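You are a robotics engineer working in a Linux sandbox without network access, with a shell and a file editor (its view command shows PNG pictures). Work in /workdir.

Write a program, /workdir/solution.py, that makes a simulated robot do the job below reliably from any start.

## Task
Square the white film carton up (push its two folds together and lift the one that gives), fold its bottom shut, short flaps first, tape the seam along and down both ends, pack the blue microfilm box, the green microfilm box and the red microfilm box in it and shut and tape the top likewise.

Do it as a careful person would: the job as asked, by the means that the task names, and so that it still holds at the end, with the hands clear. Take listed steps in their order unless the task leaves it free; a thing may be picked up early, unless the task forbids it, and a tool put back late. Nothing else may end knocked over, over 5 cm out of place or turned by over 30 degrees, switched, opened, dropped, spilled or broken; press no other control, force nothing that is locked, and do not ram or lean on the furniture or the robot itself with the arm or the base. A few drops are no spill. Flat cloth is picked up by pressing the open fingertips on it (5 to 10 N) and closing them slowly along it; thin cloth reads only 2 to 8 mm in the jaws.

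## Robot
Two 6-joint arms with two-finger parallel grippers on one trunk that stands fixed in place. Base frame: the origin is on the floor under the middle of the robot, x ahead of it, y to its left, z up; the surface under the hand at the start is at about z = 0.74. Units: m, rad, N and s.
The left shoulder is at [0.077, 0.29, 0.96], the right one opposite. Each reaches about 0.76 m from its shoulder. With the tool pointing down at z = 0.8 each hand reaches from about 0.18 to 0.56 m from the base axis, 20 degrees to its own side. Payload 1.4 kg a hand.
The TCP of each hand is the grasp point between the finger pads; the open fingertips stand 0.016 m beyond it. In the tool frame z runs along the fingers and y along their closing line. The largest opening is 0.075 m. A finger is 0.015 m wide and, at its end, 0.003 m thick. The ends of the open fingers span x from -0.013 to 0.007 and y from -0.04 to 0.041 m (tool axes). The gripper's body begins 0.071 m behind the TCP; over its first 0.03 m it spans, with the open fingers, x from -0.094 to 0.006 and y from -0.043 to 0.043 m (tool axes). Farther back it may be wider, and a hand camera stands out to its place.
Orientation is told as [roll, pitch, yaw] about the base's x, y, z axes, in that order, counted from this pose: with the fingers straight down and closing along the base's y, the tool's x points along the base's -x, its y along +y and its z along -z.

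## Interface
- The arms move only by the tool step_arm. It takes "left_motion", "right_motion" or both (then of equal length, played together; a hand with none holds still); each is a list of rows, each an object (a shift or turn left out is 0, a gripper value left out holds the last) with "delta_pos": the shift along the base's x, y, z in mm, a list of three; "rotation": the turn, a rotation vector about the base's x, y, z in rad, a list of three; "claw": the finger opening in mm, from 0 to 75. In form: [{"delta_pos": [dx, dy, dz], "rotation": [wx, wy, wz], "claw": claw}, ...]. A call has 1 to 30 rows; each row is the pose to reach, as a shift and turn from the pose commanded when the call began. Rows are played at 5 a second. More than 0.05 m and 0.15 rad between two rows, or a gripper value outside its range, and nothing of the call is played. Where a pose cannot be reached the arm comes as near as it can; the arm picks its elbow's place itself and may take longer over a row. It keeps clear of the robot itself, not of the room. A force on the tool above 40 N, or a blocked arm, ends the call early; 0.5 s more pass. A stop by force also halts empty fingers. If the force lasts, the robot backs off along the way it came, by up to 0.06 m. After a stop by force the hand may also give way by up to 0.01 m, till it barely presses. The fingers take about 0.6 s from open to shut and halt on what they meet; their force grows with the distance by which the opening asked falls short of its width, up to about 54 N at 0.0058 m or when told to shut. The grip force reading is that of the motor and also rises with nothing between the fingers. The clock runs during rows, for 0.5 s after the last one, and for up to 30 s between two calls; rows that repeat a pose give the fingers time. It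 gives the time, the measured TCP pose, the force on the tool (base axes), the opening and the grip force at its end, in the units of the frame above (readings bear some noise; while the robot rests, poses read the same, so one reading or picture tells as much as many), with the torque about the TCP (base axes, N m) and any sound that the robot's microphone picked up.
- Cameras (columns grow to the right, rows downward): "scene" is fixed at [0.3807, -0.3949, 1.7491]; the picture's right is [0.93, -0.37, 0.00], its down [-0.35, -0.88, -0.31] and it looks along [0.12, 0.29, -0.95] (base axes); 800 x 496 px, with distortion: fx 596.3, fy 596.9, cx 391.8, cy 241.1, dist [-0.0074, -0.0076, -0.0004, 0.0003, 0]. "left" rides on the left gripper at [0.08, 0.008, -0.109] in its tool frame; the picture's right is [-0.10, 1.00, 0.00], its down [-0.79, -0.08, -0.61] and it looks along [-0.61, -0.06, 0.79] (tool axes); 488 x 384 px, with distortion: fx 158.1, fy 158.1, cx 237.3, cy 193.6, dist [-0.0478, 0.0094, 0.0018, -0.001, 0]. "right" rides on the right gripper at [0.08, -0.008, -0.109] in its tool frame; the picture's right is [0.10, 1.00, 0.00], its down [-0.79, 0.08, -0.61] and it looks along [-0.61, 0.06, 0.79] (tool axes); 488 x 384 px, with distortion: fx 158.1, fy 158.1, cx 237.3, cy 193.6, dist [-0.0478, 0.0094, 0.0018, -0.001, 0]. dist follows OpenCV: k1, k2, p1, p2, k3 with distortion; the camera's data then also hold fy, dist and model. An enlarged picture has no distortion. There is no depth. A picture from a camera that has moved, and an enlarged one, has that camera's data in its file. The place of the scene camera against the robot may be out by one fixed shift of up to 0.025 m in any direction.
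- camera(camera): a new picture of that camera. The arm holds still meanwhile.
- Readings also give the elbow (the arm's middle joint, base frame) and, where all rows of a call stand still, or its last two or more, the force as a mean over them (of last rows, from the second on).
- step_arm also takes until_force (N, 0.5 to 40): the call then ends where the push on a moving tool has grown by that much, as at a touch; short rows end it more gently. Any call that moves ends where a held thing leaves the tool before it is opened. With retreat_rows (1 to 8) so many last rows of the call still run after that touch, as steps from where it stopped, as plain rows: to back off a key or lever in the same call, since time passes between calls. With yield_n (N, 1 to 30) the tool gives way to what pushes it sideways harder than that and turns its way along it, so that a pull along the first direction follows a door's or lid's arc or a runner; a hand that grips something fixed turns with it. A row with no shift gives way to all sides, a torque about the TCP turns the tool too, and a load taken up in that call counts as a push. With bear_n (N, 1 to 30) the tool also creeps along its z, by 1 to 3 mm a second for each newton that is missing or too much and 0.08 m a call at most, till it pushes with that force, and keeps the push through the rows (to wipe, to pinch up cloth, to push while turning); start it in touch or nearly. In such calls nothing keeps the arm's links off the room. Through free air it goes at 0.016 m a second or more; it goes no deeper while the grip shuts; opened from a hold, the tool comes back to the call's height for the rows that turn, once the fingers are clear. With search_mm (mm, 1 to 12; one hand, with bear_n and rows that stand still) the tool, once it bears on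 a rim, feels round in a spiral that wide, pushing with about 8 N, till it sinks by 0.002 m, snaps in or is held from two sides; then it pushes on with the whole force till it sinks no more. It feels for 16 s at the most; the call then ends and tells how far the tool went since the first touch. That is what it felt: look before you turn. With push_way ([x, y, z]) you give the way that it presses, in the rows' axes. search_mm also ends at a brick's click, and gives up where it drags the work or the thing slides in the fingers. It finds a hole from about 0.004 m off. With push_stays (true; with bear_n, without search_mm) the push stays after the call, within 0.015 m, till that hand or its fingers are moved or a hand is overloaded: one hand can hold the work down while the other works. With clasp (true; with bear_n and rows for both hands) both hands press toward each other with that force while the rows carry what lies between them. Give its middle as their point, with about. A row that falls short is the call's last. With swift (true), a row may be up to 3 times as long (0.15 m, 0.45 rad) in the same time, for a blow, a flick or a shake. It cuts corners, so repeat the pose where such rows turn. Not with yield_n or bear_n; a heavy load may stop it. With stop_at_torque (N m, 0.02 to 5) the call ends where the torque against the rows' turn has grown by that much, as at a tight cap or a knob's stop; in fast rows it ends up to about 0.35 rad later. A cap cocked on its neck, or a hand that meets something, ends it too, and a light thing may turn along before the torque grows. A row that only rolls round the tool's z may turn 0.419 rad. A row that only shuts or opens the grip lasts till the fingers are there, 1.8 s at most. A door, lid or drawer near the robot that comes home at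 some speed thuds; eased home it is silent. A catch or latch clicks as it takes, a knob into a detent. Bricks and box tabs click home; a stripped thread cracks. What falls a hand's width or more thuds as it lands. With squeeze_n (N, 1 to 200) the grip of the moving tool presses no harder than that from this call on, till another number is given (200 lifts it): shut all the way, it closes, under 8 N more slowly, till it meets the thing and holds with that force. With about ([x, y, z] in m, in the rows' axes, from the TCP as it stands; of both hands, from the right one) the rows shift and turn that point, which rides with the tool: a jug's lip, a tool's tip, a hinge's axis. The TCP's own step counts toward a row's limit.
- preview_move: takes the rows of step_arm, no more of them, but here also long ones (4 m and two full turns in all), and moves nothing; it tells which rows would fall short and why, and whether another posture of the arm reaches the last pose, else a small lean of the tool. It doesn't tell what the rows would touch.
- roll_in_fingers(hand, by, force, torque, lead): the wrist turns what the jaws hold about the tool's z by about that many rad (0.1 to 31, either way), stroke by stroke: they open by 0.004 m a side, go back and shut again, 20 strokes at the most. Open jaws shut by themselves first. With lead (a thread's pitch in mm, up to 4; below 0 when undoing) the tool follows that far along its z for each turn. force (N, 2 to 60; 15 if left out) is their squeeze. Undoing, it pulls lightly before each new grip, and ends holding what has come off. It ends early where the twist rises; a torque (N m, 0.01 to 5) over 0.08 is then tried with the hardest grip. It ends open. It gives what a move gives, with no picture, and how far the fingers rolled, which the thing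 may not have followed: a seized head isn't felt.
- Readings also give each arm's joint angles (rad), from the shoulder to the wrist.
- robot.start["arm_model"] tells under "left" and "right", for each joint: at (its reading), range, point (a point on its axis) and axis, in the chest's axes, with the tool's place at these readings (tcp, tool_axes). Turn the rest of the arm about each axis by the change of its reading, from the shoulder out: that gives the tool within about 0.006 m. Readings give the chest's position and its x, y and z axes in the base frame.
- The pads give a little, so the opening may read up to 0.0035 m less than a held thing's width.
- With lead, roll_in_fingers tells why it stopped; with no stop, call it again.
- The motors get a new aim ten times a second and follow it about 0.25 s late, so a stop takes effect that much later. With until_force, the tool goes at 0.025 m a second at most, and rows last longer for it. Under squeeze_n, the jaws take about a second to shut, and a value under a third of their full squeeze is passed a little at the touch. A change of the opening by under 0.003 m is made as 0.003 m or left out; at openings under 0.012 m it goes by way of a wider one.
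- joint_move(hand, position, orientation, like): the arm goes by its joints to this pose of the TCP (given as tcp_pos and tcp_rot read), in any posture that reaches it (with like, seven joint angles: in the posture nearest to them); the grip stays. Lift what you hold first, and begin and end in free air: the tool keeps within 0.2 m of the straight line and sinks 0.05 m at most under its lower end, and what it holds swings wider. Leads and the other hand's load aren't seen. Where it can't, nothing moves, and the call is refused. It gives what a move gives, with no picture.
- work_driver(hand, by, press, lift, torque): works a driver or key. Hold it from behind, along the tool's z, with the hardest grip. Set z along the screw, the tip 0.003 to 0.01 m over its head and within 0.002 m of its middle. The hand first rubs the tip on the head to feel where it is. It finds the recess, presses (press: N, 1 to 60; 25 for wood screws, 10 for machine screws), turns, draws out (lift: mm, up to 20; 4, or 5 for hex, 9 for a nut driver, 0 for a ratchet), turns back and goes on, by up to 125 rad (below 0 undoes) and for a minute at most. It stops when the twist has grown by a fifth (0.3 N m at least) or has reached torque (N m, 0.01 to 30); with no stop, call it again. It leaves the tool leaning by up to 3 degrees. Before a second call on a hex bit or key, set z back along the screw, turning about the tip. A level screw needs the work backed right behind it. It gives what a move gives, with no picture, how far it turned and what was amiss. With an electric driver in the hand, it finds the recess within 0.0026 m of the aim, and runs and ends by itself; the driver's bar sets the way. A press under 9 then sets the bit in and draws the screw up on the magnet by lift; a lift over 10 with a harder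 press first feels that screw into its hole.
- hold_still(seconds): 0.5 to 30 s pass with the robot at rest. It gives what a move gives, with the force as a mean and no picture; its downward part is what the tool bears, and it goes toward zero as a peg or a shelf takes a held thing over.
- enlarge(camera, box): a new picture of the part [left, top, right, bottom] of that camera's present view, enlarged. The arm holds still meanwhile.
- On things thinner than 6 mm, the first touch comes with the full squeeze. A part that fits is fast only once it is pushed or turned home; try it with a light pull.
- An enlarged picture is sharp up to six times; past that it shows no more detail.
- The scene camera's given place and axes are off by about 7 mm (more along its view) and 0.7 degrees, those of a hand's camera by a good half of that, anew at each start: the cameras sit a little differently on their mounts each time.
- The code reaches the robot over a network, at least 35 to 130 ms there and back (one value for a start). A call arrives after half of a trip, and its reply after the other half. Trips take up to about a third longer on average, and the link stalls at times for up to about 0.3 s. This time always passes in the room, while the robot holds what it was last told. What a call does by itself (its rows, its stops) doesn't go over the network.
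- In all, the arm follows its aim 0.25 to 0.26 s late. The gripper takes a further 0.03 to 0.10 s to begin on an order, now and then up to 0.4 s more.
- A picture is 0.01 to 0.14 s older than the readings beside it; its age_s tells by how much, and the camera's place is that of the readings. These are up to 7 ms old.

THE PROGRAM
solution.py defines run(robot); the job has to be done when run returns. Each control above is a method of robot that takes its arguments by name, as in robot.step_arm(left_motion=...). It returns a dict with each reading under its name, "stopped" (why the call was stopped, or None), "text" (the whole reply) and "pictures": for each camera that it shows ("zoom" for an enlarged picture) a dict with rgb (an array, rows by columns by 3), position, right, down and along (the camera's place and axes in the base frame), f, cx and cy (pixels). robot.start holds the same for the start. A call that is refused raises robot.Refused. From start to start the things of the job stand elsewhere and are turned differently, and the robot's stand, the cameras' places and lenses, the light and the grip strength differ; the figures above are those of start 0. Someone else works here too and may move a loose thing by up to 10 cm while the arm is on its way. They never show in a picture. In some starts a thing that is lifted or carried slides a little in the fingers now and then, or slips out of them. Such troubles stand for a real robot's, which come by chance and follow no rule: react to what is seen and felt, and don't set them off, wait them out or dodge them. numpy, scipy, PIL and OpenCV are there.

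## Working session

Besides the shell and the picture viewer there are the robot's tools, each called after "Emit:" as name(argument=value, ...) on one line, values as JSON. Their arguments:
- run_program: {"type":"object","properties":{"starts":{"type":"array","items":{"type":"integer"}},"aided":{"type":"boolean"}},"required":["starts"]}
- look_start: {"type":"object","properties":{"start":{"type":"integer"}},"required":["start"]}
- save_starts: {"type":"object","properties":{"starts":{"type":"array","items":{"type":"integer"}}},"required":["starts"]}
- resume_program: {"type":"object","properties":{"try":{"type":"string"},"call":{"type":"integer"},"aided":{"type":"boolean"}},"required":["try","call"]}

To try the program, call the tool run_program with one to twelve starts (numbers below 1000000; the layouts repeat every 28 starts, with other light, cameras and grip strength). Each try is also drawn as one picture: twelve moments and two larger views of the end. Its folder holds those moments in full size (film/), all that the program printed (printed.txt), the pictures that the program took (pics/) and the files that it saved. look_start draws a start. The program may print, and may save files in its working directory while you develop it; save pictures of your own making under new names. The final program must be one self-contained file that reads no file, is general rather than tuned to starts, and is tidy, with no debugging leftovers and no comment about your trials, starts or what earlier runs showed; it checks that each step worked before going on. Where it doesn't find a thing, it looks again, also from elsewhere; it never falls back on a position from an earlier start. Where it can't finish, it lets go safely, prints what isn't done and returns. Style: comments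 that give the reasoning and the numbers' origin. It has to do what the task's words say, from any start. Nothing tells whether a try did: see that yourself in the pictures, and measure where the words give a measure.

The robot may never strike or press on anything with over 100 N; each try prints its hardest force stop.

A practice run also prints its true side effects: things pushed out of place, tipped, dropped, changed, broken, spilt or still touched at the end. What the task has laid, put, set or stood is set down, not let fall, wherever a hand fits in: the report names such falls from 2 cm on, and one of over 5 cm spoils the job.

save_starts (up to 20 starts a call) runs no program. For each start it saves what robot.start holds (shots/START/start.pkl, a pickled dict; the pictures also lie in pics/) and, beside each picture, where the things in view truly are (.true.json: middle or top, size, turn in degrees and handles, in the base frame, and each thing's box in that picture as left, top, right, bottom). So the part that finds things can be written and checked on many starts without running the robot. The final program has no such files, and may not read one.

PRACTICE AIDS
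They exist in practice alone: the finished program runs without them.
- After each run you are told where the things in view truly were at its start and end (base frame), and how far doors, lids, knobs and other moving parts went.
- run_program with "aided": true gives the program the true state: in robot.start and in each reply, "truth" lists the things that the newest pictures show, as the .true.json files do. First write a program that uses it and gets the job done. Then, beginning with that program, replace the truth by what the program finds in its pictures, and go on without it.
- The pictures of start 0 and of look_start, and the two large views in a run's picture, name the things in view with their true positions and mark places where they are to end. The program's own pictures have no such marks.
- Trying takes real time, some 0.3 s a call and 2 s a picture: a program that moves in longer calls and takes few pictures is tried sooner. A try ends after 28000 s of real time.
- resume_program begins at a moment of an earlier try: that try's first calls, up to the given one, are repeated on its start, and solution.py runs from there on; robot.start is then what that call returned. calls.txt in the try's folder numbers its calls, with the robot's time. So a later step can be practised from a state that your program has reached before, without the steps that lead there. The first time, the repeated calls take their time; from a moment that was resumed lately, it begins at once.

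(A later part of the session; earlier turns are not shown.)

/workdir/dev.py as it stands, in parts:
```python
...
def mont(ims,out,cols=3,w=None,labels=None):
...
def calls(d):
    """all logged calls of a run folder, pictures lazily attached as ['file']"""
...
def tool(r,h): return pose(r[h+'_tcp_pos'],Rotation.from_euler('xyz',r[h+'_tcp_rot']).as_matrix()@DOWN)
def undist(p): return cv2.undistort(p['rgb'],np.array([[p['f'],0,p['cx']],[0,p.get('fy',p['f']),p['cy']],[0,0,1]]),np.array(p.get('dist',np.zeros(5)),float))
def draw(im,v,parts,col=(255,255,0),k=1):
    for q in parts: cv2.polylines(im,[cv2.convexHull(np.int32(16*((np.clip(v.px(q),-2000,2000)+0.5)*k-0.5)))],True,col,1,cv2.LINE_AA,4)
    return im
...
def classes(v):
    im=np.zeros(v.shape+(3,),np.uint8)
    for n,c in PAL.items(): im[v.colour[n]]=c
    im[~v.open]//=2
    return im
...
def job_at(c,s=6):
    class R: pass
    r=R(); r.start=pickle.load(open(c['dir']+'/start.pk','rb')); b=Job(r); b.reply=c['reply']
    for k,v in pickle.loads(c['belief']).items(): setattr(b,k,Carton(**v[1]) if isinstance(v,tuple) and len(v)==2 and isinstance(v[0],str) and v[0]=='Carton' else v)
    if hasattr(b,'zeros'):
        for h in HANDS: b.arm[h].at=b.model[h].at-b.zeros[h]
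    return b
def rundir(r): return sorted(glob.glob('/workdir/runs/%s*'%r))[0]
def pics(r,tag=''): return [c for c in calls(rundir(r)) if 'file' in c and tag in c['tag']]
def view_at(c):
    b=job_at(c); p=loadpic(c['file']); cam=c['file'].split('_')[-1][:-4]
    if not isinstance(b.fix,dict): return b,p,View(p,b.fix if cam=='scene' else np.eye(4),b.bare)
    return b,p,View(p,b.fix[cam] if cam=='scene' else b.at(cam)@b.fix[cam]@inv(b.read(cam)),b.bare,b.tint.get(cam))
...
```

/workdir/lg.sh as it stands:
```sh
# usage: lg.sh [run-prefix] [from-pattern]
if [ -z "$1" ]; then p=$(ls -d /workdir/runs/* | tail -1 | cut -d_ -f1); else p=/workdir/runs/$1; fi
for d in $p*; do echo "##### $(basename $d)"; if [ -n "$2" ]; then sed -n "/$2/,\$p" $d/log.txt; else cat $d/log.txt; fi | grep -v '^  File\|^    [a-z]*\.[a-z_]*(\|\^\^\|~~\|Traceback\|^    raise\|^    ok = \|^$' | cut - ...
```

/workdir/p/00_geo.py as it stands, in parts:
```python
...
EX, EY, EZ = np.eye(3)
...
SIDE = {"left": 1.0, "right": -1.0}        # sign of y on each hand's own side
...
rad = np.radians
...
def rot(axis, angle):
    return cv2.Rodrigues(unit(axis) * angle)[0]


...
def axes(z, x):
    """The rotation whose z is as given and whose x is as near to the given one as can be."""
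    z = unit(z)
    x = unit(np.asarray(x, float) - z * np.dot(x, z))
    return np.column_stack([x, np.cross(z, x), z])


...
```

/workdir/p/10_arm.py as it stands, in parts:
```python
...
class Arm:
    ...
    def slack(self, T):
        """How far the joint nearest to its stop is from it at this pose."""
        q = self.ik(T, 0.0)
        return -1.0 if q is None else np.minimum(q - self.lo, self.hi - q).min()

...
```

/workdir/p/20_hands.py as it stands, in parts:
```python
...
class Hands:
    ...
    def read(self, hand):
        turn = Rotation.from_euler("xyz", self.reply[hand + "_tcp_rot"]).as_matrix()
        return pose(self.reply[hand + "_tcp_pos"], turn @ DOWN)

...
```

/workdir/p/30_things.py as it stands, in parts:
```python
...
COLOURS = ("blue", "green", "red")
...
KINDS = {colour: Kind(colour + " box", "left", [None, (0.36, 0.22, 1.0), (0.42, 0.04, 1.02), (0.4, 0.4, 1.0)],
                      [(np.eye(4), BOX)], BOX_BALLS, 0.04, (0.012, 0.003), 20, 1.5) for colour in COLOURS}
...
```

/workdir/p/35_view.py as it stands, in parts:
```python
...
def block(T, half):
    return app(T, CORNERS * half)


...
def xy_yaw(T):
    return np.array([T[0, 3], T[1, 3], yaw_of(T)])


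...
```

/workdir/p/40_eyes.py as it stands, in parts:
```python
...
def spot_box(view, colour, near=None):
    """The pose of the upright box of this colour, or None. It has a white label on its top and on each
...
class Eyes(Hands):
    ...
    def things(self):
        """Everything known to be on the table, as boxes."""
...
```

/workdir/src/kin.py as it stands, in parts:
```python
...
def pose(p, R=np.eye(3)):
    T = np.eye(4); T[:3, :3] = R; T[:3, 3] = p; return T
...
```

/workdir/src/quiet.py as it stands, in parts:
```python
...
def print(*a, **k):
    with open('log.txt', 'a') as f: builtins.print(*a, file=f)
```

```bash
cd /workdir && OPT="{'retry':1}" python3 mk.py && rm -rf p_bak098 && cp -r p p_bak098
```

```text
(no output)
```

Emit:
run_program(starts=[126,127,128,145,146,147,148,149,150,151], aided=true)

```text
start 126: the program ran to its end; ended at 157 s after 108 calls; force stops 0; side effects: none; picture: runs/098_start126/film.png
truly, at the start (base frame, m): white film carton middle [0.541, -0.085, 0.742], turned -106.0 degrees; blue microfilm box middle [0.426, 0.233, 0.789], turned -90.0 degrees; white film carton inside top [0.491, -0.071, 0.828], turned -106.0 degrees; green microfilm box middle [0.674, 0.22, 0.789], turned -40.0 degrees; red microfilm box middle [0.55, 0.204, 0.789], turned 105.0 degrees; white film carton front bottom flap middle [0.444, -0.057, 0.742], turned to 0.0 degrees (shut 90.0, open 0.0); white film carton left bottom flap middle [0.457, -0.025, 0.749], turned to 0.0 degrees (shut 90.0, open 0.0); white film carton back bottom flap middle [0.398, -0.221, 0.752], turned to 0.0 degrees (shut 90.0, open 0.0); white film carton right bottom flap middle [0.392, -0.256, 0.745], turned to -0.0 degrees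 (shut 90.0, open 0.0); white film carton left wall middle [0.551, -0.051, 0.749], turned to 2.0 degrees (shut 90.0, open 0.0); white film carton back wall middle [0.495, -0.248, 0.752], turned to 178.0 degrees (shut 90.0, open 0.0)
truly, at the end (base frame, m): white film carton middle [0.541, -0.085, 0.742], turned -106.0 degrees; blue microfilm box middle [0.426, 0.233, 0.789], turned -90.0 degrees; white film carton inside top [0.491, -0.071, 0.828], turned -106.0 degrees; green microfilm box middle [0.674, 0.22, 0.789], turned -40.0 degrees; red microfilm box middle [0.55, 0.204, 0.789], turned 105.0 degrees; white film carton right bottom flap middle [0.392, -0.256, 0.745], turned to -0.0 degrees (shut 90.0, open 0.0); red tape gun middle [0.506, -0.494, 0.769], turned -15.0 degrees; white film carton back bottom flap middle [0.398, -0.221, 0.752], turned to 0.0 degrees (shut 90.0, open 0.0); white film carton back wall middle [0.495, -0.248, 0.752], turned to 178.0 degrees (shut 90.0, open 0.0)
truly, parts that move: white film carton front bottom flap turns from 90 (shut) to 0 (open) degrees: 0 at the start, 0 to 0 on the way, 0 at the end; white film carton left bottom flap turns from 90 (shut) to 0 (open) degrees: 0 at the start, 0 to 0 on the way, 0 at the end; white film carton back bottom flap turns from 90 (shut) to 0 (open) degrees: 0 at the start, 0 to 0 on the way, 0 at the end; white film carton right bottom flap turns from 90 (shut) to 0 (open) degrees: -0 at the start, -0 to -0 on the way, -0 at the end; white film carton left wall turns from 90 (shut) to 0 (open) degrees: 2 at the start, 2 to 2 on the way, 2 at the end; white film carton back wall turns from 90 (shut) to 0 (open) degrees: 178 at the start, 178 to 178 on the way, 178 at the end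; white film carton back top flap turns from 90 (shut) to 0 (open) degrees: 0 at the start, 0 to 0 on the way, 0 at the end; white film carton left top flap turns from 90 (shut) to 0 (open) degrees: 0 at the start, 0 to 0 on the way, 0 at the end
Trouble with finding the things: a pose is out of the left arm's reach.
Trouble with finding the things: a pose is out of the left arm's reach.
Trouble with finding the things: a pose is out of the left arm's reach.
Trouble with finding the things: a pose is out of the left arm's reach.

start 127: the program ran to its end; ended at 1194 s after 544 calls; force stops 0; side effects: none; picture: runs/098_start127/film.png
truly, at the start (base frame, m): blue microfilm box middle [0.449, 0.213, 0.789], turned 163.0 degrees; white film carton inside top [0.388, -0.164, 0.828], turned -102.0 degrees; green microfilm box middle [0.494, 0.057, 0.789], turned 91.0 degrees; red microfilm box middle [0.356, 0.07, 0.789], turned -162.0 degrees; white film carton left bottom flap middle [0.351, -0.12, 0.749], turned to 0.0 degrees (shut 90.0, open 0.0); white film carton front bottom flap middle [0.34, -0.153, 0.742], turned to 0.0 degrees (shut 90.0, open 0.0); white film carton left wall middle [0.446, -0.141, 0.749], turned to 2.0 degrees (shut 90.0, open 0.0); white film carton back bottom flap middle [0.304, -0.319, 0.752], turned to 0.0 degrees (shut 90.0, open 0.0); white film carton back wall middle [0.403, -0.341, 0.752], turned to 178.0 degrees (shut 90.0, open 0.0); white film carton left top flap middle [0.542, -0.161, 0.749], turned to 0.0 degrees (shut 90.0, open 0.0); white film carton front top flap middle [0.538, -0.197, 0.742], turned to 0.0 degrees (shut 90.0, open 0.0); white film carton back top flap middle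 [0.502, -0.363, 0.752], turned to 0.0 degrees (shut 90.0, open 0.0)
truly, at the end (base frame, m): white film carton middle [0.518, -0.16, 0.8], turned -87.0 degrees; red microfilm box middle [0.415, -0.106, 0.796], turned 2.0 degrees; white film carton right top flap middle [0.436, -0.244, 0.854], turned to 90.0 degrees (shut 90.0, open 0.0); white film carton right wall middle [0.438, -0.287, 0.8], turned to 89.9 degrees (shut 90.0, open 0.0); white film carton back top flap middle [0.388, -0.168, 0.858], turned to 90.3 degrees (shut 90.0, open 0.0); white film carton back wall middle [0.345, -0.17, 0.8], turned to 90.1 degrees (shut 90.0, open 0.0); white film carton front top flap middle [0.475, -0.162, 0.858], turned to 90.2 degrees (shut 90.0, open 0.0); red tape gun middle [0.417, -0.632, 0.769], turned 11.0 degrees; white film carton left top flap middle [0.427, -0.086, 0.854], turned to 90.0 degrees (shut 90.0, open 0.0); white film carton left wall middle [0.424, -0.043, 0.8], turned to 89.9 degrees (shut 90.0, open 0.0)
truly, parts that move: white film carton left bottom flap turns from 90 (shut) to 0 (open) degrees: 0 at the start, 0 to 104.1 on the way, 89.7 at the end; white film carton front bottom flap turns from 90 (shut) to 0 (open) degrees: 0 at the start, -0.9 to 90.3 on the way, 90 at the end; white film carton left wall turns from 90 (shut) to 0 (open) degrees: 2 at the start, 2 to 134.4 on the way, 89.9 at the end; white film carton back bottom flap turns from 90 (shut) to 0 (open) degrees: 0 at the start, -12.7 to 90.3 on the way, 90 at the end; white film carton back wall turns from 90 (shut) to 0 (open) degrees: 178 at the start, 45.6 to 178 on the way, 90.1 at the end; white film carton left top flap turns from 90 (shut) to 0 (open) degrees: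 0 at the start, 0 to 95.3 on the way, 90 at the end; white film carton front top flap turns from 90 (shut) to 0 (open) degrees: 0 at the start, -13.6 to 90.3 on the way, 90.2 at the end; white film carton back top flap turns from 90 (shut) to 0 (open) degrees: 0 at the start, 0 to 90.3 on the way, 90.3 at the end
ok t=1194

start 128: the program ran to its end; ended at 1200 s after 542 calls; force stops 0; side effects: none; picture: runs/098_start128/film.png
truly, at the start (base frame, m): white film carton middle [0.413, -0.063, 0.742], turned -85.0 degrees; blue microfilm box middle [0.476, 0.282, 0.789], turned 83.0 degrees; white film carton inside top [0.361, -0.067, 0.828], turned -85.0 degrees; green microfilm box middle [0.288, 0.125, 0.789], turned 18.0 degrees; red microfilm box middle [0.371, 0.253, 0.789], turned 146.0 degrees; white film carton left bottom flap middle [0.312, -0.036, 0.749], turned to 0.0 degrees (shut 90.0, open 0.0); white film carton front bottom flap middle [0.312, -0.072, 0.742], turned to 0.0 degrees (shut 90.0, open 0.0); white film carton left wall middle [0.409, -0.028, 0.749], turned to 2.0 degrees (shut 90.0, open 0.0); white film carton back bottom flap middle [0.327, -0.241, 0.752], turned to 0.0 degrees (shut 90.0, open 0.0); white film carton right bottom flap middle [0.334, -0.275, 0.745], turned to -0.0 degrees (shut 90.0, open 0.0); white film carton left top flap middle [0.506, -0.019, 0.749], turned to 0.0 degrees (shut 90.0, open 0.0); white film carton back wall middle [0.428, -0.232, 0.752], turned to 178.0 degrees (shut 90.0, open 0.0); white film carton front top flap middle [0.513, -0.053, 0.742], turned to 0.0 degrees (shut 90.0, open 0.0); white film carton right wall middle [0.431, -0.267, 0.745], turned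 to 2.0 degrees (shut 90.0, open 0.0); white film carton back top flap middle [0.529, -0.223, 0.752], turned to 0.0 degrees (shut 90.0, open 0.0); white film carton right top flap middle [0.528, -0.258, 0.745], turned to -0.0 degrees (shut 90.0, open 0.0)
truly, at the end (base frame, m): white film carton middle [0.502, -0.178, 0.8], turned -88.0 degrees; red microfilm box middle [0.401, -0.121, 0.796], turned -178.0 degrees; white film carton right top flap middle [0.417, -0.261, 0.854], turned to 90.0 degrees (shut 90.0, open 0.0); white film carton right wall middle [0.419, -0.304, 0.8], turned to 89.0 degrees (shut 90.0, open 0.0); red tape gun middle [0.411, -0.445, 0.769], turned 27.0 degrees; white film carton back top flap middle [0.372, -0.185, 0.858], turned to 90.3 degrees (shut 90.0, open 0.0); white film carton back wall middle [0.329, -0.186, 0.8], turned to 91.0 degrees (shut 90.0, open 0.0); white film carton front top flap middle [0.459, -0.18, 0.858], turned to 90.1 degrees (shut 90.0, open 0.0); white film carton left top flap middle [0.414, -0.104, 0.854], turned to 90.0 degrees (shut 90.0, open 0.0); white film carton left wall middle [0.411, -0.061, 0.8], turned to 89.0 degrees (shut 90.0, open 0.0)
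truly, parts that move: white film carton left bottom flap turns from 90 (shut) to 0 (open) degrees: 0 at the start, 0 to 100.6 on the way, 89.7 at the end; white film carton front bottom flap turns from 90 (shut) to 0 (open) degrees: 0 at the start, -1.5 to 90.3 on the way, 90 at the end; white film carton left wall turns from 90 (shut) to 0 (open) degrees: 2 at the start, 2 to 133.7 on the way, 89 at the end; white film carton back bottom flap turns from 90 (shut) to 0 (open) degrees: 0 at the start, -12.3 to 90.3 on the way, 90 at the end; white film carton right bottom flap turns from 90 (shut) to 0 (open) degrees: -0 at the start, -0 to 103.3 on the way, 89.7 at the end; white film carton left top flap turns from 90 (shut) to 0 (open) degrees: 0 at the start, -1 to 95.2 on the way, 90 at the end; white film carton back wall turns from 90 (shut) to 0 (open) degrees: 178 at the start, 46.3 to 178 on the way, 91 at the end; white film carton front top flap turns from 90 (shut) to 0 (open) degrees: 0 at the start, -13.1 to 90.3 on the way, 90.1 at the end
ok t=1200

start 145: the program ran to its end; ended at 1215 s after 547 calls; force stops 0; side effects: none; picture: runs/098_start145/film.png
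truly, at the start (base frame, m): blue microfilm box middle [0.3, 0.109, 0.789], turned 36.0 degrees; white film carton inside top [0.338, -0.065, 0.828], turned -90.0 degrees; green microfilm box middle [0.403, 0.159, 0.789], turned -84.0 degrees; red microfilm box middle [0.572, 0.194, 0.789], turned 3.0 degrees; white film carton left bottom flap middle [0.293, -0.03, 0.749], turned to 0.0 degrees (shut 90.0, open 0.0); white film carton front bottom flap middle [0.289, -0.065, 0.742], turned to 0.0 degrees (shut 90.0, open 0.0); white film carton left wall middle [0.39, -0.03, 0.749], turned to 2.0 degrees (shut 90.0, open 0.0); white film carton back bottom flap middle [0.289, -0.235, 0.752], turned to 0.0 degrees (shut 90.0, open 0.0); white film carton back wall middle [0.39, -0.235, 0.752], turned to 178.0 degrees (shut 90.0, open 0.0); white film carton left top flap middle [0.487, -0.03, 0.749], turned to 0.0 degrees (shut 90.0, open 0.0); white film carton front top flap middle [0.491, -0.065, 0.742], turned to 0.0 degrees (shut 90.0, open 0.0); white film carton back top flap middle [0.491, -0.235, 0.752], turned to 0.0 degrees (shut 90.0, open 0.0)
truly, at the end (base frame, m): white film carton middle [0.519, -0.161, 0.8], turned -87.0 degrees; red microfilm box middle [0.416, -0.109, 0.796], turned 3.0 degrees; white film carton right top flap middle [0.435, -0.246, 0.854], turned to 90.0 degrees (shut 90.0, open 0.0); white film carton right wall middle [0.438, -0.289, 0.8], turned to 88.9 degrees (shut 90.0, open 0.0); red tape gun middle [0.379, -0.502, 0.769], turned 10.0 degrees; white film carton back top flap middle [0.389, -0.171, 0.858], turned to 90.3 degrees (shut 90.0, open 0.0); white film carton back wall middle [0.345, -0.173, 0.8],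 turned to 91.2 degrees (shut 90.0, open 0.0); white film carton front top flap middle [0.476, -0.163, 0.858], turned to 90.2 degrees (shut 90.0, open 0.0); white film carton left top flap middle [0.429, -0.088, 0.854], turned to 90.0 degrees (shut 90.0, open 0.0); white film carton left wall middle [0.426, -0.045, 0.8], turned to 88.8 degrees (shut 90.0, open 0.0)
truly, parts that move: white film carton left bottom flap turns from 90 (shut) to 0 (open) degrees: 0 at the start, -0.1 to 102.6 on the way, 89.7 at the end; white film carton front bottom flap turns from 90 (shut) to 0 (open) degrees: 0 at the start, -1.5 to 90.3 on the way, 90 at the end; white film carton left wall turns from 90 (shut) to 0 (open) degrees: 2 at the start, 2 to 133 on the way, 88.8 at the end; white film carton back bottom flap turns from 90 (shut) to 0 (open) degrees: 0 at the start, -11.6 to 90.3 on the way, 90 at the end; white film carton back wall turns from 90 (shut) to 0 (open) degrees: 178 at the start, 47 to 178 on the way, 91.2 at the end; white film carton left top flap turns from 90 (shut) to 0 (open) degrees: 0 at the start, 0 to 95.1 on the way, 90 at the end; white film carton front top flap turns from 90 (shut) to 0 (open) degrees: 0 at the start, -13.9 to 90.3 on the way, 90.2 at the end; white film carton back top flap turns from 90 (shut) to 0 (open) degrees: 0 at the start, 0 to 90.3 on the way, 90.3 at the end
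ok t=1215

start 146: the program ran to its end; ended at 1217 s after 545 calls; force stops 0; side effects: none; picture: runs/098_start146/film.png
truly, at the start (base frame, m): white film carton middle [0.49, -0.115, 0.742], turned -90.0 degrees; blue microfilm box middle [0.371, 0.161, 0.789], turned 64.0 degrees; white film carton inside top [0.438, -0.115, 0.828], turned -90.0 degrees; green microfilm box middle [0.546, 0.168, 0.789], turned 91.0 degrees; red microfilm box middle [0.665, 0.073, 0.789], turned 20.0 degrees; white film carton left bottom flap middle [0.393, -0.08, 0.749], turned to 0.0 degrees (shut 90.0, open 0.0); white film carton front bottom flap middle [0.389, -0.115, 0.742], turned to 0.0 degrees (shut 90.0, open 0.0); white film carton back bottom flap middle [0.389, -0.285, 0.752], turned to 0.0 degrees (shut 90.0, open 0.0); white film carton left wall middle [0.49, -0.08, 0.749], turned to 2.0 degrees (shut 90.0, open 0.0); white film carton back wall middle [0.49, -0.285, 0.752], turned to 178.0 degrees (shut 90.0, open 0.0); white film carton left top flap middle [0.587, -0.08, 0.749], turned to 0.0 degrees (shut 90.0, open 0.0); white film carton front top flap middle [0.591, -0.115, 0.742], turned to 0.0 degrees (shut 90.0, open 0.0); white film carton back top flap middle [0.591, -0.285, 0.752], turned to 0.0 degrees (shut 90.0, open 0.0)
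truly, at the end (base frame, m): white film carton middle [0.513, -0.165, 0.8], turned -87.0 degrees; red microfilm box middle [0.407, -0.109, 0.796], turned -178.0 degrees; white film carton right top flap middle [0.429, -0.248, 0.854], turned to 90.0 degrees (shut 90.0, open 0.0); white film carton right wall middle [0.431, -0.291, 0.8], turned to 89.5 degrees (shut 90.0, open 0.0); white film carton back top flap middle [0.383, -0.172, 0.858], turned to 90.3 degrees (shut 90.0, open 0.0); white film carton back wall middle [0.339, -0.174, 0.8], turned to 90.5 degrees (shut 90.0, open 0.0); white film carton front top flap middle [0.47, -0.167, 0.858], turned to 90.2 degrees (shut 90.0, open 0.0); red tape gun middle [0.477, -0.552, 0.769], turned 10.0 degrees; white film carton left top flap middle [0.423, -0.091, 0.854], turned to 90.0 degrees (shut 90.0, open 0.0); white film carton left wall middle [0.421, -0.048, 0.8], turned to 89.5 degrees (shut 90.0, open 0.0)
truly, parts that move: white film carton left bottom flap turns from 90 (shut) to 0 (open) degrees: 0 at the start, 0 to 101.6 on the way, 89.7 at the end; white film carton front bottom flap turns from 90 (shut) to 0 (open) degrees: 0 at the start, -1.5 to 90.3 on the way, 90 at the end; white film carton back bottom flap turns from 90 (shut) to 0 (open) degrees: 0 at the start, -14 to 90.3 on the way, 90 at the end; white film carton left wall turns from 90 (shut) to 0 (open) degrees: 2 at the start, 2 to 133.6 on the way, 89.5 at the end; white film carton back wall turns from 90 (shut) to 0 (open) degrees: 178 at the start, 46.4 to 178 on the way, 90.5 at the end; white film carton left top flap turns from 90 (shut) to 0 (open) degrees: 0 at the start, -0.3 to 95.2 on the way, 90 at the end; white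 film carton front top flap turns from 90 (shut) to 0 (open) degrees: 0 at the start, -13.6 to 90.3 on the way, 90.2 at the end; white film carton back top flap turns from 90 (shut) to 0 (open) degrees: 0 at the start, 0 to 90.3 on the way, 90.3 at the end
ok t=1217

start 147: the program ran to its end; ended at 1195 s after 540 calls; force stops 0; side effects: none; picture: runs/098_start147/film.png
truly, at the start (base frame, m): white film carton middle [0.368, -0.149, 0.742], turned -72.0 degrees; blue microfilm box middle [0.428, 0.119, 0.789], turned 46.0 degrees; white film carton inside top [0.318, -0.164, 0.828], turned -72.0 degrees; green microfilm box middle [0.315, 0.251, 0.789], turned 166.0 degrees; red microfilm box middle [0.444, 0.231, 0.789], turned 8.0 degrees; white film carton left bottom flap middle [0.264, -0.145, 0.749], turned to 0.0 degrees (shut 90.0, open 0.0); white film carton left wall middle [0.357, -0.115, 0.749], turned to 2.0 degrees (shut 90.0, open 0.0); white film carton front bottom flap middle [0.271, -0.179, 0.742], turned to 0.0 degrees (shut 90.0, open 0.0); white film carton left top flap middle [0.45, -0.086, 0.749], turned to 0.0 degrees (shut 90.0, open 0.0); white film carton front top flap middle [0.464, -0.118, 0.742], turned to 0.0 degrees (shut 90.0, open 0.0); white film carton back bottom flap middle [0.323, -0.341, 0.752], turned to 0.0 degrees (shut 90.0, open 0.0); white film carton back wall middle [0.419, -0.311, 0.752], turned to 178.0 degrees (shut 90.0, open 0.0); white film carton back top flap middle [0.516, -0.28, 0.752], turned to 0.0 degrees (shut 90.0, open 0.0)
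truly, at the end (base frame, m): white film carton middle [0.515, -0.153, 0.8], turned -85.0 degrees; red microfilm box middle [0.41, -0.101, 0.796], turned -176.0 degrees; white film carton right top flap middle [0.435, -0.238, 0.854], turned to 90.0 degrees (shut 90.0, open 0.0); white film carton right wall middle [0.438, -0.281, 0.8], turned to 89.7 degrees (shut 90.0, open 0.0); white film carton back top flap middle [0.385, -0.164, 0.858], turned to 90.3 degrees (shut 90.0, open 0.0); white film carton back wall middle [0.342, -0.167, 0.8], turned to 90.3 degrees (shut 90.0, open 0.0); red tape gun middle [0.468, -0.494, 0.769], turned -4.0 degrees; white film carton front top flap middle [0.472, -0.156, 0.858], turned to 90.2 degrees (shut 90.0, open 0.0); white film carton left top flap middle [0.422, -0.081, 0.854], turned to 90.0 degrees (shut 90.0, open 0.0); white film carton left wall middle [0.419, -0.038, 0.8], turned to 89.7 degrees (shut 90.0, open 0.0)
truly, parts that move: white film carton left bottom flap turns from 90 (shut) to 0 (open) degrees: 0 at the start, 0 to 98.3 on the way, 89.7 at the end; white film carton left wall turns from 90 (shut) to 0 (open) degrees: 2 at the start, 2 to 133.6 on the way, 89.7 at the end; white film carton front bottom flap turns from 90 (shut) to 0 (open) degrees: 0 at the start, -1.5 to 90.3 on the way, 90 at the end; white film carton left top flap turns from 90 (shut) to 0 (open) degrees: 0 at the start, 0 to 90.6 on the way, 90 at the end; white film carton front top flap turns from 90 (shut) to 0 (open) degrees: 0 at the start, -14.3 to 90.3 on the way, 90.2 at the end; white film carton back bottom flap turns from 90 (shut) to 0 (open) degrees: 0 at the start, -14.5 to 90.3 on the way, 90 at the end; white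 film carton back wall turns from 90 (shut) to 0 (open) degrees: 178 at the start, 46.4 to 178 on the way, 90.3 at the end; white film carton back top flap turns from 90 (shut) to 0 (open) degrees: 0 at the start, -0.4 to 90.3 on the way, 90.3 at the end
ok t=1195

start 148: the program ran to its end; ended at 1242 s after 569 calls; force stops 1, the hardest at 46 N; side effects: none; picture: runs/098_start148/film.png
truly, at the start (base frame, m): white film carton middle [0.41, -0.139, 0.742], turned -84.0 degrees; blue microfilm box middle [0.284, 0.138, 0.789], turned 122.0 degrees; white film carton inside top [0.358, -0.144, 0.828], turned -84.0 degrees; green microfilm box middle [0.419, 0.062, 0.789], turned -99.0 degrees; red microfilm box middle [0.533, 0.108, 0.789], turned 148.0 degrees; white film carton left bottom flap middle [0.309, -0.114, 0.749], turned to 0.0 degrees (shut 90.0, open 0.0); white film carton front bottom flap middle [0.309, -0.149, 0.742], turned to 0.0 degrees (shut 90.0, open 0.0); white film carton left wall middle [0.406, -0.104, 0.749], turned to 2.0 degrees (shut 90.0, open 0.0); white film carton back bottom flap middle [0.327, -0.318, 0.752], turned to 0.0 degrees (shut 90.0, open 0.0); white film carton back wall middle [0.428, -0.307, 0.752], turned to 178.0 degrees (shut 90.0, open 0.0); white film carton left top flap middle [0.503, -0.093, 0.749], turned to 0.0 degrees (shut 90.0, open 0.0); white film carton front top flap middle [0.511, -0.128, 0.742], turned to 0.0 degrees (shut 90.0, open 0.0); white film carton back top flap middle [0.529, -0.297, 0.752], turned to 0.0 degrees (shut 90.0, open 0.0)
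truly, at the end (base frame, m): white film carton middle [0.516, -0.155, 0.8], turned -85.0 degrees; red microfilm box middle [0.414, -0.1, 0.796], turned -176.0 degrees; white film carton right top flap middle [0.437, -0.24, 0.854], turned to 89.9 degrees (shut 90.0, open 0.0); white film carton right wall middle [0.44, -0.283, 0.8], turned to 90.6 degrees (shut 90.0, open 0.0); white film carton back top flap middle [0.386, -0.164, 0.858], turned to 90.2 degrees (shut 90.0, open 0.0); white film carton back wall middle [0.343, -0.168, 0.8], turned to 89.4 degrees (shut 90.0, open 0.0); red tape gun middle [0.375, -0.603, 0.769], turned 11.0 degrees; white film carton front top flap middle [0.473, -0.158, 0.858], turned to 90.0 degrees (shut 90.0, open 0.0); white film carton left top flap middle [0.422, -0.083, 0.854], turned to 89.9 degrees (shut 90.0, open 0.0); white film carton left wall middle [0.419, -0.04, 0.8], turned to 90.6 degrees (shut 90.0, open 0.0)
truly, parts that move: white film carton left bottom flap turns from 90 (shut) to 0 (open) degrees: 0 at the start, 0 to 99.8 on the way, 89.7 at the end; white film carton front bottom flap turns from 90 (shut) to 0 (open) degrees: 0 at the start, -2 to 90.3 on the way, 90 at the end; white film carton left wall turns from 90 (shut) to 0 (open) degrees: 2 at the start, 2 to 132.7 on the way, 90.6 at the end; white film carton back bottom flap turns from 90 (shut) to 0 (open) degrees: 0 at the start, -12 to 90.3 on the way, 90 at the end; white film carton back wall turns from 90 (shut) to 0 (open) degrees: 178 at the start, 47.3 to 178 on the way, 89.4 at the end; white film carton left top flap turns from 90 (shut) to 0 (open) degrees: 0 at the start, -0.2 to 91.3 on the way, 89.9 at the end; white film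 carton front top flap turns from 90 (shut) to 0 (open) degrees: 0 at the start, -13.9 to 90.3 on the way, 90 at the end; white film carton back top flap turns from 90 (shut) to 0 (open) degrees: 0 at the start, -0.2 to 90.3 on the way, 90.2 at the end
Trouble with packing the boxes: the carton has moved.
ok t=1242

start 149: the program ran to its end; ended at 1187 s after 535 calls; force stops 0; side effects: none; picture: runs/098_start149/film.png
truly, at the start (base frame, m): blue microfilm box middle [0.477, 0.188, 0.789], turned 98.0 degrees; white film carton inside top [0.46, -0.11, 0.828], turned -86.0 degrees; green microfilm box middle [0.592, 0.159, 0.789], turned 83.0 degrees; red microfilm box middle [0.464, 0.091, 0.789], turned -6.0 degrees; white film carton left bottom flap middle [0.412, -0.078, 0.749], turned to 0.0 degrees (shut 90.0, open 0.0); white film carton front bottom flap middle [0.411, -0.114, 0.742], turned to 0.0 degrees (shut 90.0, open 0.0); white film carton left wall middle [0.509, -0.071, 0.749], turned to 2.0 degrees (shut 90.0, open 0.0); white film carton back bottom flap middle [0.424, -0.283, 0.752], turned to 0.0 degrees (shut 90.0, open 0.0); white film carton back wall middle [0.525, -0.275, 0.752], turned to 178.0 degrees (shut 90.0, open 0.0); white film carton left top flap middle [0.606, -0.063, 0.749], turned to 0.0 degrees (shut 90.0, open 0.0); white film carton front top flap middle [0.613, -0.098, 0.742], turned to 0.0 degrees (shut 90.0, open 0.0)
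truly, at the end (base frame, m): white film carton middle [0.531, -0.16, 0.8], turned -87.0 degrees; red microfilm box middle [0.427, -0.105, 0.796], turned -176.0 degrees; white film carton right top flap middle [0.449, -0.245, 0.854], turned to 90.0 degrees (shut 90.0, open 0.0); white film carton right wall middle [0.452, -0.288, 0.8], turned to 89.3 degrees (shut 90.0, open 0.0); white film carton back top flap middle [0.401, -0.17, 0.858], turned to 90.3 degrees (shut 90.0, open 0.0); white film carton back wall middle [0.358, -0.173, 0.8], turned to 90.7 degrees (shut 90.0, open 0.0); white film carton front top flap middle [0.488, -0.163, 0.858], turned to 90.2 degrees (shut 90.0, open 0.0); red tape gun middle [0.562, -0.466, 0.769], turned 24.0 degrees; white film carton left top flap middle [0.44, -0.088, 0.854], turned to 90.0 degrees (shut 90.0, open 0.0); white film carton left wall middle [0.437, -0.045, 0.8], turned to 89.3 degrees (shut 90.0, open 0.0)
truly, parts that move: white film carton left bottom flap turns from 90 (shut) to 0 (open) degrees: 0 at the start, 0 to 100.9 on the way, 89.7 at the end; white film carton front bottom flap turns from 90 (shut) to 0 (open) degrees: 0 at the start, -0.4 to 90.3 on the way, 90 at the end; white film carton left wall turns from 90 (shut) to 0 (open) degrees: 2 at the start, 2 to 134 on the way, 89.3 at the end; white film carton back bottom flap turns from 90 (shut) to 0 (open) degrees: 0 at the start, -10.7 to 90.3 on the way, 90 at the end; white film carton back wall turns from 90 (shut) to 0 (open) degrees: 178 at the start, 46 to 178 on the way, 90.7 at the end; white film carton left top flap turns from 90 (shut) to 0 (open) degrees: 0 at the start, 0 to 94.7 on the way, 90 at the end; white film carton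 front top flap turns from 90 (shut) to 0 (open) degrees: 0 at the start, -14.7 to 90.3 on the way, 90.2 at the end; white film carton back top flap turns from 90 (shut) to 0 (open) degrees: 0 at the start, 0 to 90.3 on the way, 90.3 at the end
ok t=1187

start 150: the program ran to its end; ended at 1187 s after 540 calls; force stops 0; side effects: none; picture: runs/098_start150/film.png
truly, at the start (base frame, m): blue microfilm box middle [0.377, 0.208, 0.789], turned -123.0 degrees; white film carton inside top [0.414, -0.177, 0.828], turned -88.0 degrees; green microfilm box middle [0.453, 0.039, 0.789], turned 7.0 degrees; red microfilm box middle [0.596, 0.201, 0.789], turned 44.0 degrees; white film carton left bottom flap middle [0.367, -0.144, 0.749], turned to 0.0 degrees (shut 90.0, open 0.0); white film carton front bottom flap middle [0.365, -0.179, 0.742], turned to 0.0 degrees (shut 90.0, open 0.0); white film carton left wall middle [0.465, -0.14, 0.749], turned to 2.0 degrees (shut 90.0, open 0.0); white film carton back bottom flap middle [0.371, -0.349, 0.752], turned to 0.0 degrees (shut 90.0, open 0.0); white film carton left top flap middle [0.562, -0.136, 0.749], turned to 0.0 degrees (shut 90.0, open 0.0); white film carton back wall middle [0.473, -0.345, 0.752], turned to 178.0 degrees (shut 90.0, open 0.0); white film carton front top flap middle [0.567, -0.171, 0.742], turned to 0.0 degrees (shut 90.0, open 0.0); white film carton back top flap middle [0.574, -0.341, 0.752], turned to 0.0 degrees (shut 90.0, open 0.0)
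truly, at the end (base frame, m): white film carton middle [0.529, -0.157, 0.8], turned -86.0 degrees; red microfilm box middle [0.425, -0.105, 0.796], turned -177.0 degrees; white film carton right top flap middle [0.447, -0.242, 0.854], turned to 90.0 degrees (shut 90.0, open 0.0); white film carton right wall middle [0.45, -0.285, 0.8], turned to 89.3 degrees (shut 90.0, open 0.0); white film carton back top flap middle [0.398, -0.167, 0.858], turned to 90.3 degrees (shut 90.0, open 0.0); white film carton back wall middle [0.355, -0.17, 0.8], turned to 90.7 degrees (shut 90.0, open 0.0); white film carton front top flap middle [0.485, -0.16, 0.858], turned to 90.2 degrees (shut 90.0, open 0.0); white film carton left top flap middle [0.437, -0.085, 0.854], turned to 90.0 degrees (shut 90.0, open 0.0); red tape gun middle [0.544, -0.579, 0.769], turned 32.0 degrees; white film carton left wall middle [0.434, -0.042, 0.8], turned to 89.3 degrees (shut 90.0, open 0.0)
truly, parts that move: white film carton left bottom flap turns from 90 (shut) to 0 (open) degrees: 0 at the start, 0 to 99.3 on the way, 89.7 at the end; white film carton front bottom flap turns from 90 (shut) to 0 (open) degrees: 0 at the start, -1.5 to 90.3 on the way, 90 at the end; white film carton left wall turns from 90 (shut) to 0 (open) degrees: 2 at the start, 2 to 133.8 on the way, 89.3 at the end; white film carton back bottom flap turns from 90 (shut) to 0 (open) degrees: 0 at the start, -14.8 to 90.3 on the way, 90 at the end; white film carton left top flap turns from 90 (shut) to 0 (open) degrees: 0 at the start, -0.3 to 95 on the way, 90 at the end; white film carton back wall turns from 90 (shut) to 0 (open) degrees: 178 at the start, 46.2 to 178 on the way, 90.7 at the end; white film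 carton front top flap turns from 90 (shut) to 0 (open) degrees: 0 at the start, -14.3 to 90.3 on the way, 90.2 at the end; white film carton back top flap turns from 90 (shut) to 0 (open) degrees: 0 at the start, 0 to 90.3 on the way, 90.3 at the end
ok t=1187

start 151: the program ran to its end; ended at 1202 s after 553 calls; force stops 0; side effects: none; picture: runs/098_start151/film.png
truly, at the start (base frame, m): blue microfilm box middle [0.456, 0.03, 0.789], turned 70.0 degrees; white film carton inside top [0.472, -0.204, 0.828], turned -94.0 degrees; green microfilm box middle [0.337, 0.16, 0.789], turned 85.0 degrees; red microfilm box middle [0.553, 0.153, 0.789], turned 163.0 degrees; white film carton left bottom flap middle [0.43, -0.165, 0.749], turned to 0.0 degrees (shut 90.0, open 0.0); white film carton front bottom flap middle [0.423, -0.2, 0.742], turned to 0.0 degrees (shut 90.0, open 0.0); white film carton left wall middle [0.527, -0.172, 0.749], turned to 2.0 degrees (shut 90.0, open 0.0); white film carton back bottom flap middle [0.41, -0.369, 0.752], turned to 0.0 degrees (shut 90.0, open 0.0); white film carton back wall middle [0.511, -0.377, 0.752], turned to 178.0 degrees (shut 90.0, open 0.0); white film carton left top flap middle [0.624, -0.18, 0.749], turned to 0.0 degrees (shut 90.0, open 0.0); white film carton front top flap middle [0.625, -0.215, 0.742], turned to 0.0 degrees (shut 90.0, open 0.0)
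truly, at the end (base frame, m): white film carton middle [0.513, -0.175, 0.8], turned -89.0 degrees; red microfilm box middle [0.411, -0.116, 0.796], turned -179.0 degrees; white film carton right top flap middle [0.428, -0.255, 0.854], turned to 90.0 degrees (shut 90.0, open 0.0); white film carton right wall middle [0.428, -0.298, 0.8], turned to 90.1 degrees (shut 90.0, open 0.0); white film carton back top flap middle [0.382, -0.177, 0.858], turned to 90.3 degrees (shut 90.0, open 0.0); white film carton back wall middle [0.339, -0.178, 0.8], turned to 89.9 degrees (shut 90.0, open 0.0); white film carton front top flap middle [0.469, -0.176, 0.858], turned to 90.1 degrees (shut 90.0, open 0.0); white film carton left top flap middle [0.424, -0.098, 0.854], turned to 90.0 degrees (shut 90.0, open 0.0); red tape gun middle [0.513, -0.619, 0.769], turned 33.0 degrees; white film carton left wall middle [0.423, -0.054, 0.8], turned to 90.1 degrees (shut 90.0, open 0.0)
truly, parts that move: white film carton left bottom flap turns from 90 (shut) to 0 (open) degrees: 0 at the start, 0 to 101 on the way, 89.7 at the end; white film carton front bottom flap turns from 90 (shut) to 0 (open) degrees: 0 at the start, -1.3 to 90.3 on the way, 90 at the end; white film carton left wall turns from 90 (shut) to 0 (open) degrees: 2 at the start, 2 to 134.6 on the way, 90.1 at the end; white film carton back bottom flap turns from 90 (shut) to 0 (open) degrees: 0 at the start, -14 to 90.3 on the way, 90 at the end; white film carton back wall turns from 90 (shut) to 0 (open) degrees: 178 at the start, 45.4 to 178 on the way, 89.9 at the end; white film carton left top flap turns from 90 (shut) to 0 (open) degrees: 0 at the start, 0 to 95.5 on the way, 90 at the end; white film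 carton front top flap turns from 90 (shut) to 0 (open) degrees: 0 at the start, -13.7 to 90.3 on the way, 90.1 at the end; white film carton back top flap turns from 90 (shut) to 0 (open) degrees: 0 at the start, 0 to 90.3 on the way, 90.3 at the end
ok t=1202
```

```bash
cd /workdir; cut -c1-220 runs/098_start126/log.txt | head -40; echo; sh lg.sh 098_start148 "== 9" | cut -c1-220 | head -24; grep -n -B3 -A3 STOP runs/098_start148/log.txt | cut -c1-220 | head -30
```

```text
== 0 finding the things t=0 cpu=1
    carton [ 0.564 -0.114 -0.276] 2.0 False 1.0 0.0
    check 0.001 0.0 5
    eye [-2. 20. 21.] [0.5 1.  0.2] rim 0.99 2174
     left [-0.4  0.4 -0.7  1.5  0.2  0.2] [ 4.  1. -1.] tips [1.3, 0.1, 9.0, 1.8, 1.8, 2.3, 2.3]
     right [-1.4 -0.2  0.1  0.2 -3.2  1.6] [ 2.  1. -2.] tips [1.3, 0.6, 0.9, 3.2, 1.0, 1.4, 1.3, 1.1]
    carton [ 0.54  -0.083 -0.273] 2.0 False 1.0 0.0
    TROUBLE finding the things a pose is out of the left arm's reach
    carton [ 0.54  -0.083 -0.273] 2.0 False 1.0 0.0
    carton [ 0.54  -0.083 -0.277] 2.0 False 1.0 0.0
    TROUBLE finding the things a pose is out of the left arm's reach
    carton [ 0.54  -0.083 -0.277] 2.0 False 1.0 0.0
    carton [ 0.54  -0.083 -0.277] 2.0 False 1.0 0.0
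    TROUBLE finding the things a pose is out of the left arm's reach
    carton [ 0.54  -0.083 -0.277] 2.0 False 1.0 0.0
    carton [ 0.54  -0.083 -0.277] 2.0 False 1.0 0.0
    TROUBLE finding the things a pose is out of the left arm's reach
    C [0.541, -0.085, 0.742] yaw -106.0 tilt 0 | b [0.426, 0.233, 0.789] -90 | g [0.674, 0.22, 0.789] -40 | r [0.55, 0.204, 0.789] 105 | G [0.506, -0.494, 0.769] -15

##### 098_start148
== 9 packing the boxes t=728 cpu=37
    take blue [0.28  0.35  1.571] [0.282 0.348 1.587]
    width 0.0395
    check 0.045 0.0 4522
    TROUBLE packing the boxes the carton has moved
      757.5 STOP stopped in row 6 (left hand): the force on the tool passed its limit at 46 N (the readings are from after the stop); the commanded pose is now the mea
    set blue [0.281 0.349 1.581] [0.285 0.351 1.6  ]
    carton [0.409 0.044 0.005] 90.0 True 1.0 0.0
    check 0.001 0.0 18
    flap 0.0029 0.0029
    carton [0.389 0.089 0.   ] 90.0 True 0.85 0.0
    take blue [0.281 0.349 1.581] [0.285 0.35  1.581]
    width 0.0395
    check 0.001 0.0 9
    in [-0.004  0.001 -0.001] [-1.2, 0.9, 2.6]
    take green [0.45  0.35  1.571] [0.451 0.349 1.571]
    width 0.0395
    check 0.001 0.0 11
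    in [-0.003  0.002 -0.   ] [1.1, -0.6, 3.0]
    take red [0.365 0.35  1.571] [0.369 0.349 1.607]
    width 0.0397
    check 0.001 0.0 12
    in [-0.004  0.001 -0.002] [3.1, -1.9, 5.6]
167-    width 0.0395
168-    check 0.045 0.0 4522
169-    TROUBLE packing the boxes the carton has moved
170:      757.5 STOP stopped in row 6 (left hand): the force on the tool passed its limit at 46 N (the readings are from after the stop); the commanded pose is now the mea
171-    set blue [0.281 0.349 1.581] [0.285 0.351 1.6  ]
172-    carton [0.409 0.044 0.005] 90.0 True 1.0 0.0
173-    check 0.001 0.0 18
```

```bash
cd /workdir && cat > t16.py <<'EOF'
exec(open('dev.py').read())
C=calls(rundir('098_start148'))
for c in C:
    if 738<c['t']<775:
        r=c['reply']; T=tool(r,'left'); print(round(c['t'],1),c['name'],T[:3,3],T[:3,2],r['left_ft_force'],np.degrees(r['left_joint angles']).round(),(r.get('stopped') or '')[:40], c['truth']['carton']['centre'] if c['name']=='camera' else '')
EOF
python3 t16.py; awk '$2>748 && $2<760' runs/098_start148/calls.txt | cut -c1-200
```

```text
738.5 step_arm [0.273 0.37  0.824] [-0.023  0.005 -1.   ] [-1.2, -0.3, 0.2] [ -7.   1.   0. 142.  38.  91. -96.]  
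739.6 hold_still [0.273 0.37  0.824] [-0.023  0.005 -1.   ] [-0.9, 0.2, 0.9] [ -7.   1.   0. 142.  38.  91. -96.]  
741.3 step_arm [0.273 0.369 0.853] [-0.017  0.007 -1.   ] [1.0, 0.4, -3.4] [ -6.  -4.   0. 138.  46.  91. -96.]  
747.2 step_arm [0.351 0.157 1.055] [ 0.455  0.029 -0.89 ] [-4.8, 2.8, -7.5] [ 30.   1.   0.  88.  69. 105.  27.]  
747.2 camera [0.351 0.157 1.055] [ 0.455  0.029 -0.89 ] [-4.8, 2.8, -7.5] [ 30.   1.   0.  88.  69. 105.  27.]  [0.492, 0.052, 0.8]
747.2 camera [0.351 0.157 1.055] [ 0.455  0.029 -0.89 ] [-4.8, 2.8, -7.5] [ 30.   1.   0.  88.  69. 105.  27.]  [0.492, 0.052, 0.8]
754.2 step_arm [0.257 0.345 0.868] [-0.084 -0.047 -0.995] [1.5, 0.2, -0.7] [ -3.  -2.   0. 133.  54.  88. -70.]  
755.8 step_arm [0.273 0.369 0.854] [-0.023  0.007 -1.   ] [4.7, 0.0, -1.9] [ -6.  -3.   0. 138.  47.  91. -95.]  
757.5 step_arm [0.269 0.364 0.836] [-0.039 -0.018 -0.999] [-2.0, -1.3, -2.5] [ -6.  -1.   0. 140.  43.  89. -96.] stopped in row 6 (left hand): the force  
758.2 step_arm [0.269 0.365 0.836] [-0.037 -0.017 -0.999] [-1.3, -1.0, -1.7] [ -6.  -1.   0. 140.  43.  89. -96.]  
759.0 step_arm [0.274 0.371 0.855] [-0.012  0.012 -1.   ] [0.9, -0.7, -4.9] [ -7.  -4.   0. 138.  46.  91. -96.]  
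761.0 step_arm [0.274 0.373 0.828] [-0.019  0.025 -1.   ] [0.2, -5.0, 23.1] [ -6.   1.   0. 142.  39.  92. -96.]  
762.4 step_arm [0.274 0.372 0.826] [-0.014  0.025 -1.   ] [0.6, 0.5, -0.8] [ -6.   1.   0. 142.  38.  92. -96.]  
763.7 step_arm [0.275 0.373 0.889] [-0.009  0.025 -1.   ] [-1.6, -1.4, -2.1] [ -6.  -8.   0. 133.  55.  92. -96.]  
763.7 camera [0.275 0.373 0.889] [-0.009  0.025 -1.   ] [-1.6, -1.4, -2.1] [ -6.  -8.   0. 133.  55.  92. -96.]  [0.492, 0.052, 0.8]
767.6 step_arm [0.294 0.403 1.   ] [ 0.232  0.021 -0.973] [-2.3, -2.3, -3.7] [-23.  -6.   0. 105.  68.  86. -22.]  
768.4 step_arm [0.294 0.404 1.   ] [ 0.232  0.021 -0.973] [0.1, -1.9, -1.2] [-23.  -6.   0. 105.  68.  86. -22.]  
768.4 camera [0.294 0.404 1.   ] [ 0.232  0.021 -0.973] [0.1, -1.9, -1.2] [-23.  -6.   0. 105.  68.  86. -22.]  [0.492, 0.052, 0.8]
771.4 step_arm [0.356 0.176 0.97 ] [ 0.665  0.032 -0.746] [4.3, -1.7, 2.2] [ 31. -13.   0. 125.  32. 111.  24.]  
774.8 step_arm [0.356 0.176 0.97 ] [ 0.665  0.032 -0.746] [2.2, 0.0, 1.4] [ 31. -13.   0. 125.  32. 111.  24.]  
774.8 camera [0.356 0.176 0.97 ] [ 0.665  0.032 -0.746] [2.2, 0.0, 1.4] [ 31. -13.   0. 125.  32. 111.  24.]  [0.492, 0.052, 0.8]
343 754.2 s step_arm
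344 755.8 s step_arm
345 757.5 s step_arm
346 758.2 s step_arm
347 759.0 s step_arm
```

```bash
cd /workdir && cat > t14.py <<'EOF'
exec(open('dev.py').read())
P=[c for c in pics('098_start126')]
print([(round(c['t']),c['file'].split('_')[-1][:-4]) for c in P[-24:]])
c=P[-3]; b=job_at(c); print({k:xy_yaw(T) for k,T in b.loose.items()})
for h,name in (('left','blue'),('right','gun')):
  for place in KINDS[name].lookouts[1:]:
    R = rot(EZ, SIDE[h] * rad(20)) @ rot(EY, -rad(15)) @ axes(-EZ, -SIDE[h] * EY); print(place,b.arm[h].slack(pose(place,R)))
ims=[]
for c in [P[-3]]+[c for c in P if 'left' in c['file']][-2:]:
    b,p,v=view_at(c); im=undist(p); draw(im,v,[block(*x) for k,x in b.things().items() if k[:3] in('red','blu','gre')]); ims+=[im,classes(v)]; print([spot_box(v,k) is not None for k in COLOURS])
mont(ims[:4],'a.jpg',2,700)
EOF
python3 t14.py
```

```text
[(115, 'right'), (120, 'scene'), (120, 'scene'), (120, 'scene'), (120, 'scene'), (120, 'scene'), (134, 'scene'), (134, 'scene'), (134, 'scene'), (138, 'scene'), (138, 'scene'), (143, 'scene'), (143, 'scene'), (143, 'scene'), (147, 'scene'), (147, 'scene'), (152, 'scene'), (152, 'scene'), (152, 'scene'), (156, 'scene'), (156, 'scene'), (156, 'scene'), (156, 'left'), (156, 'right')]
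{'blue': array([0.426, 0.238, 1.607]), 'green': array([0.673, 0.223, 2.438])}
(0.36, 0.22, 1.0) -1.0
(0.42, 0.04, 1.02) -1.0
(0.4, 0.4, 1.0) 0.4580481155445859
(0.42, -0.5, 0.96) 0.5241616732085299
(0.4, -0.62, 0.96) 0.34407896158125495
(0.32, -0.42, 1.0) 0.41708714239585354
(0.25, -0.66, 1.0) 0.2062908900340561
[True, True, False]
[False, True, False]
[True, True, True]
```

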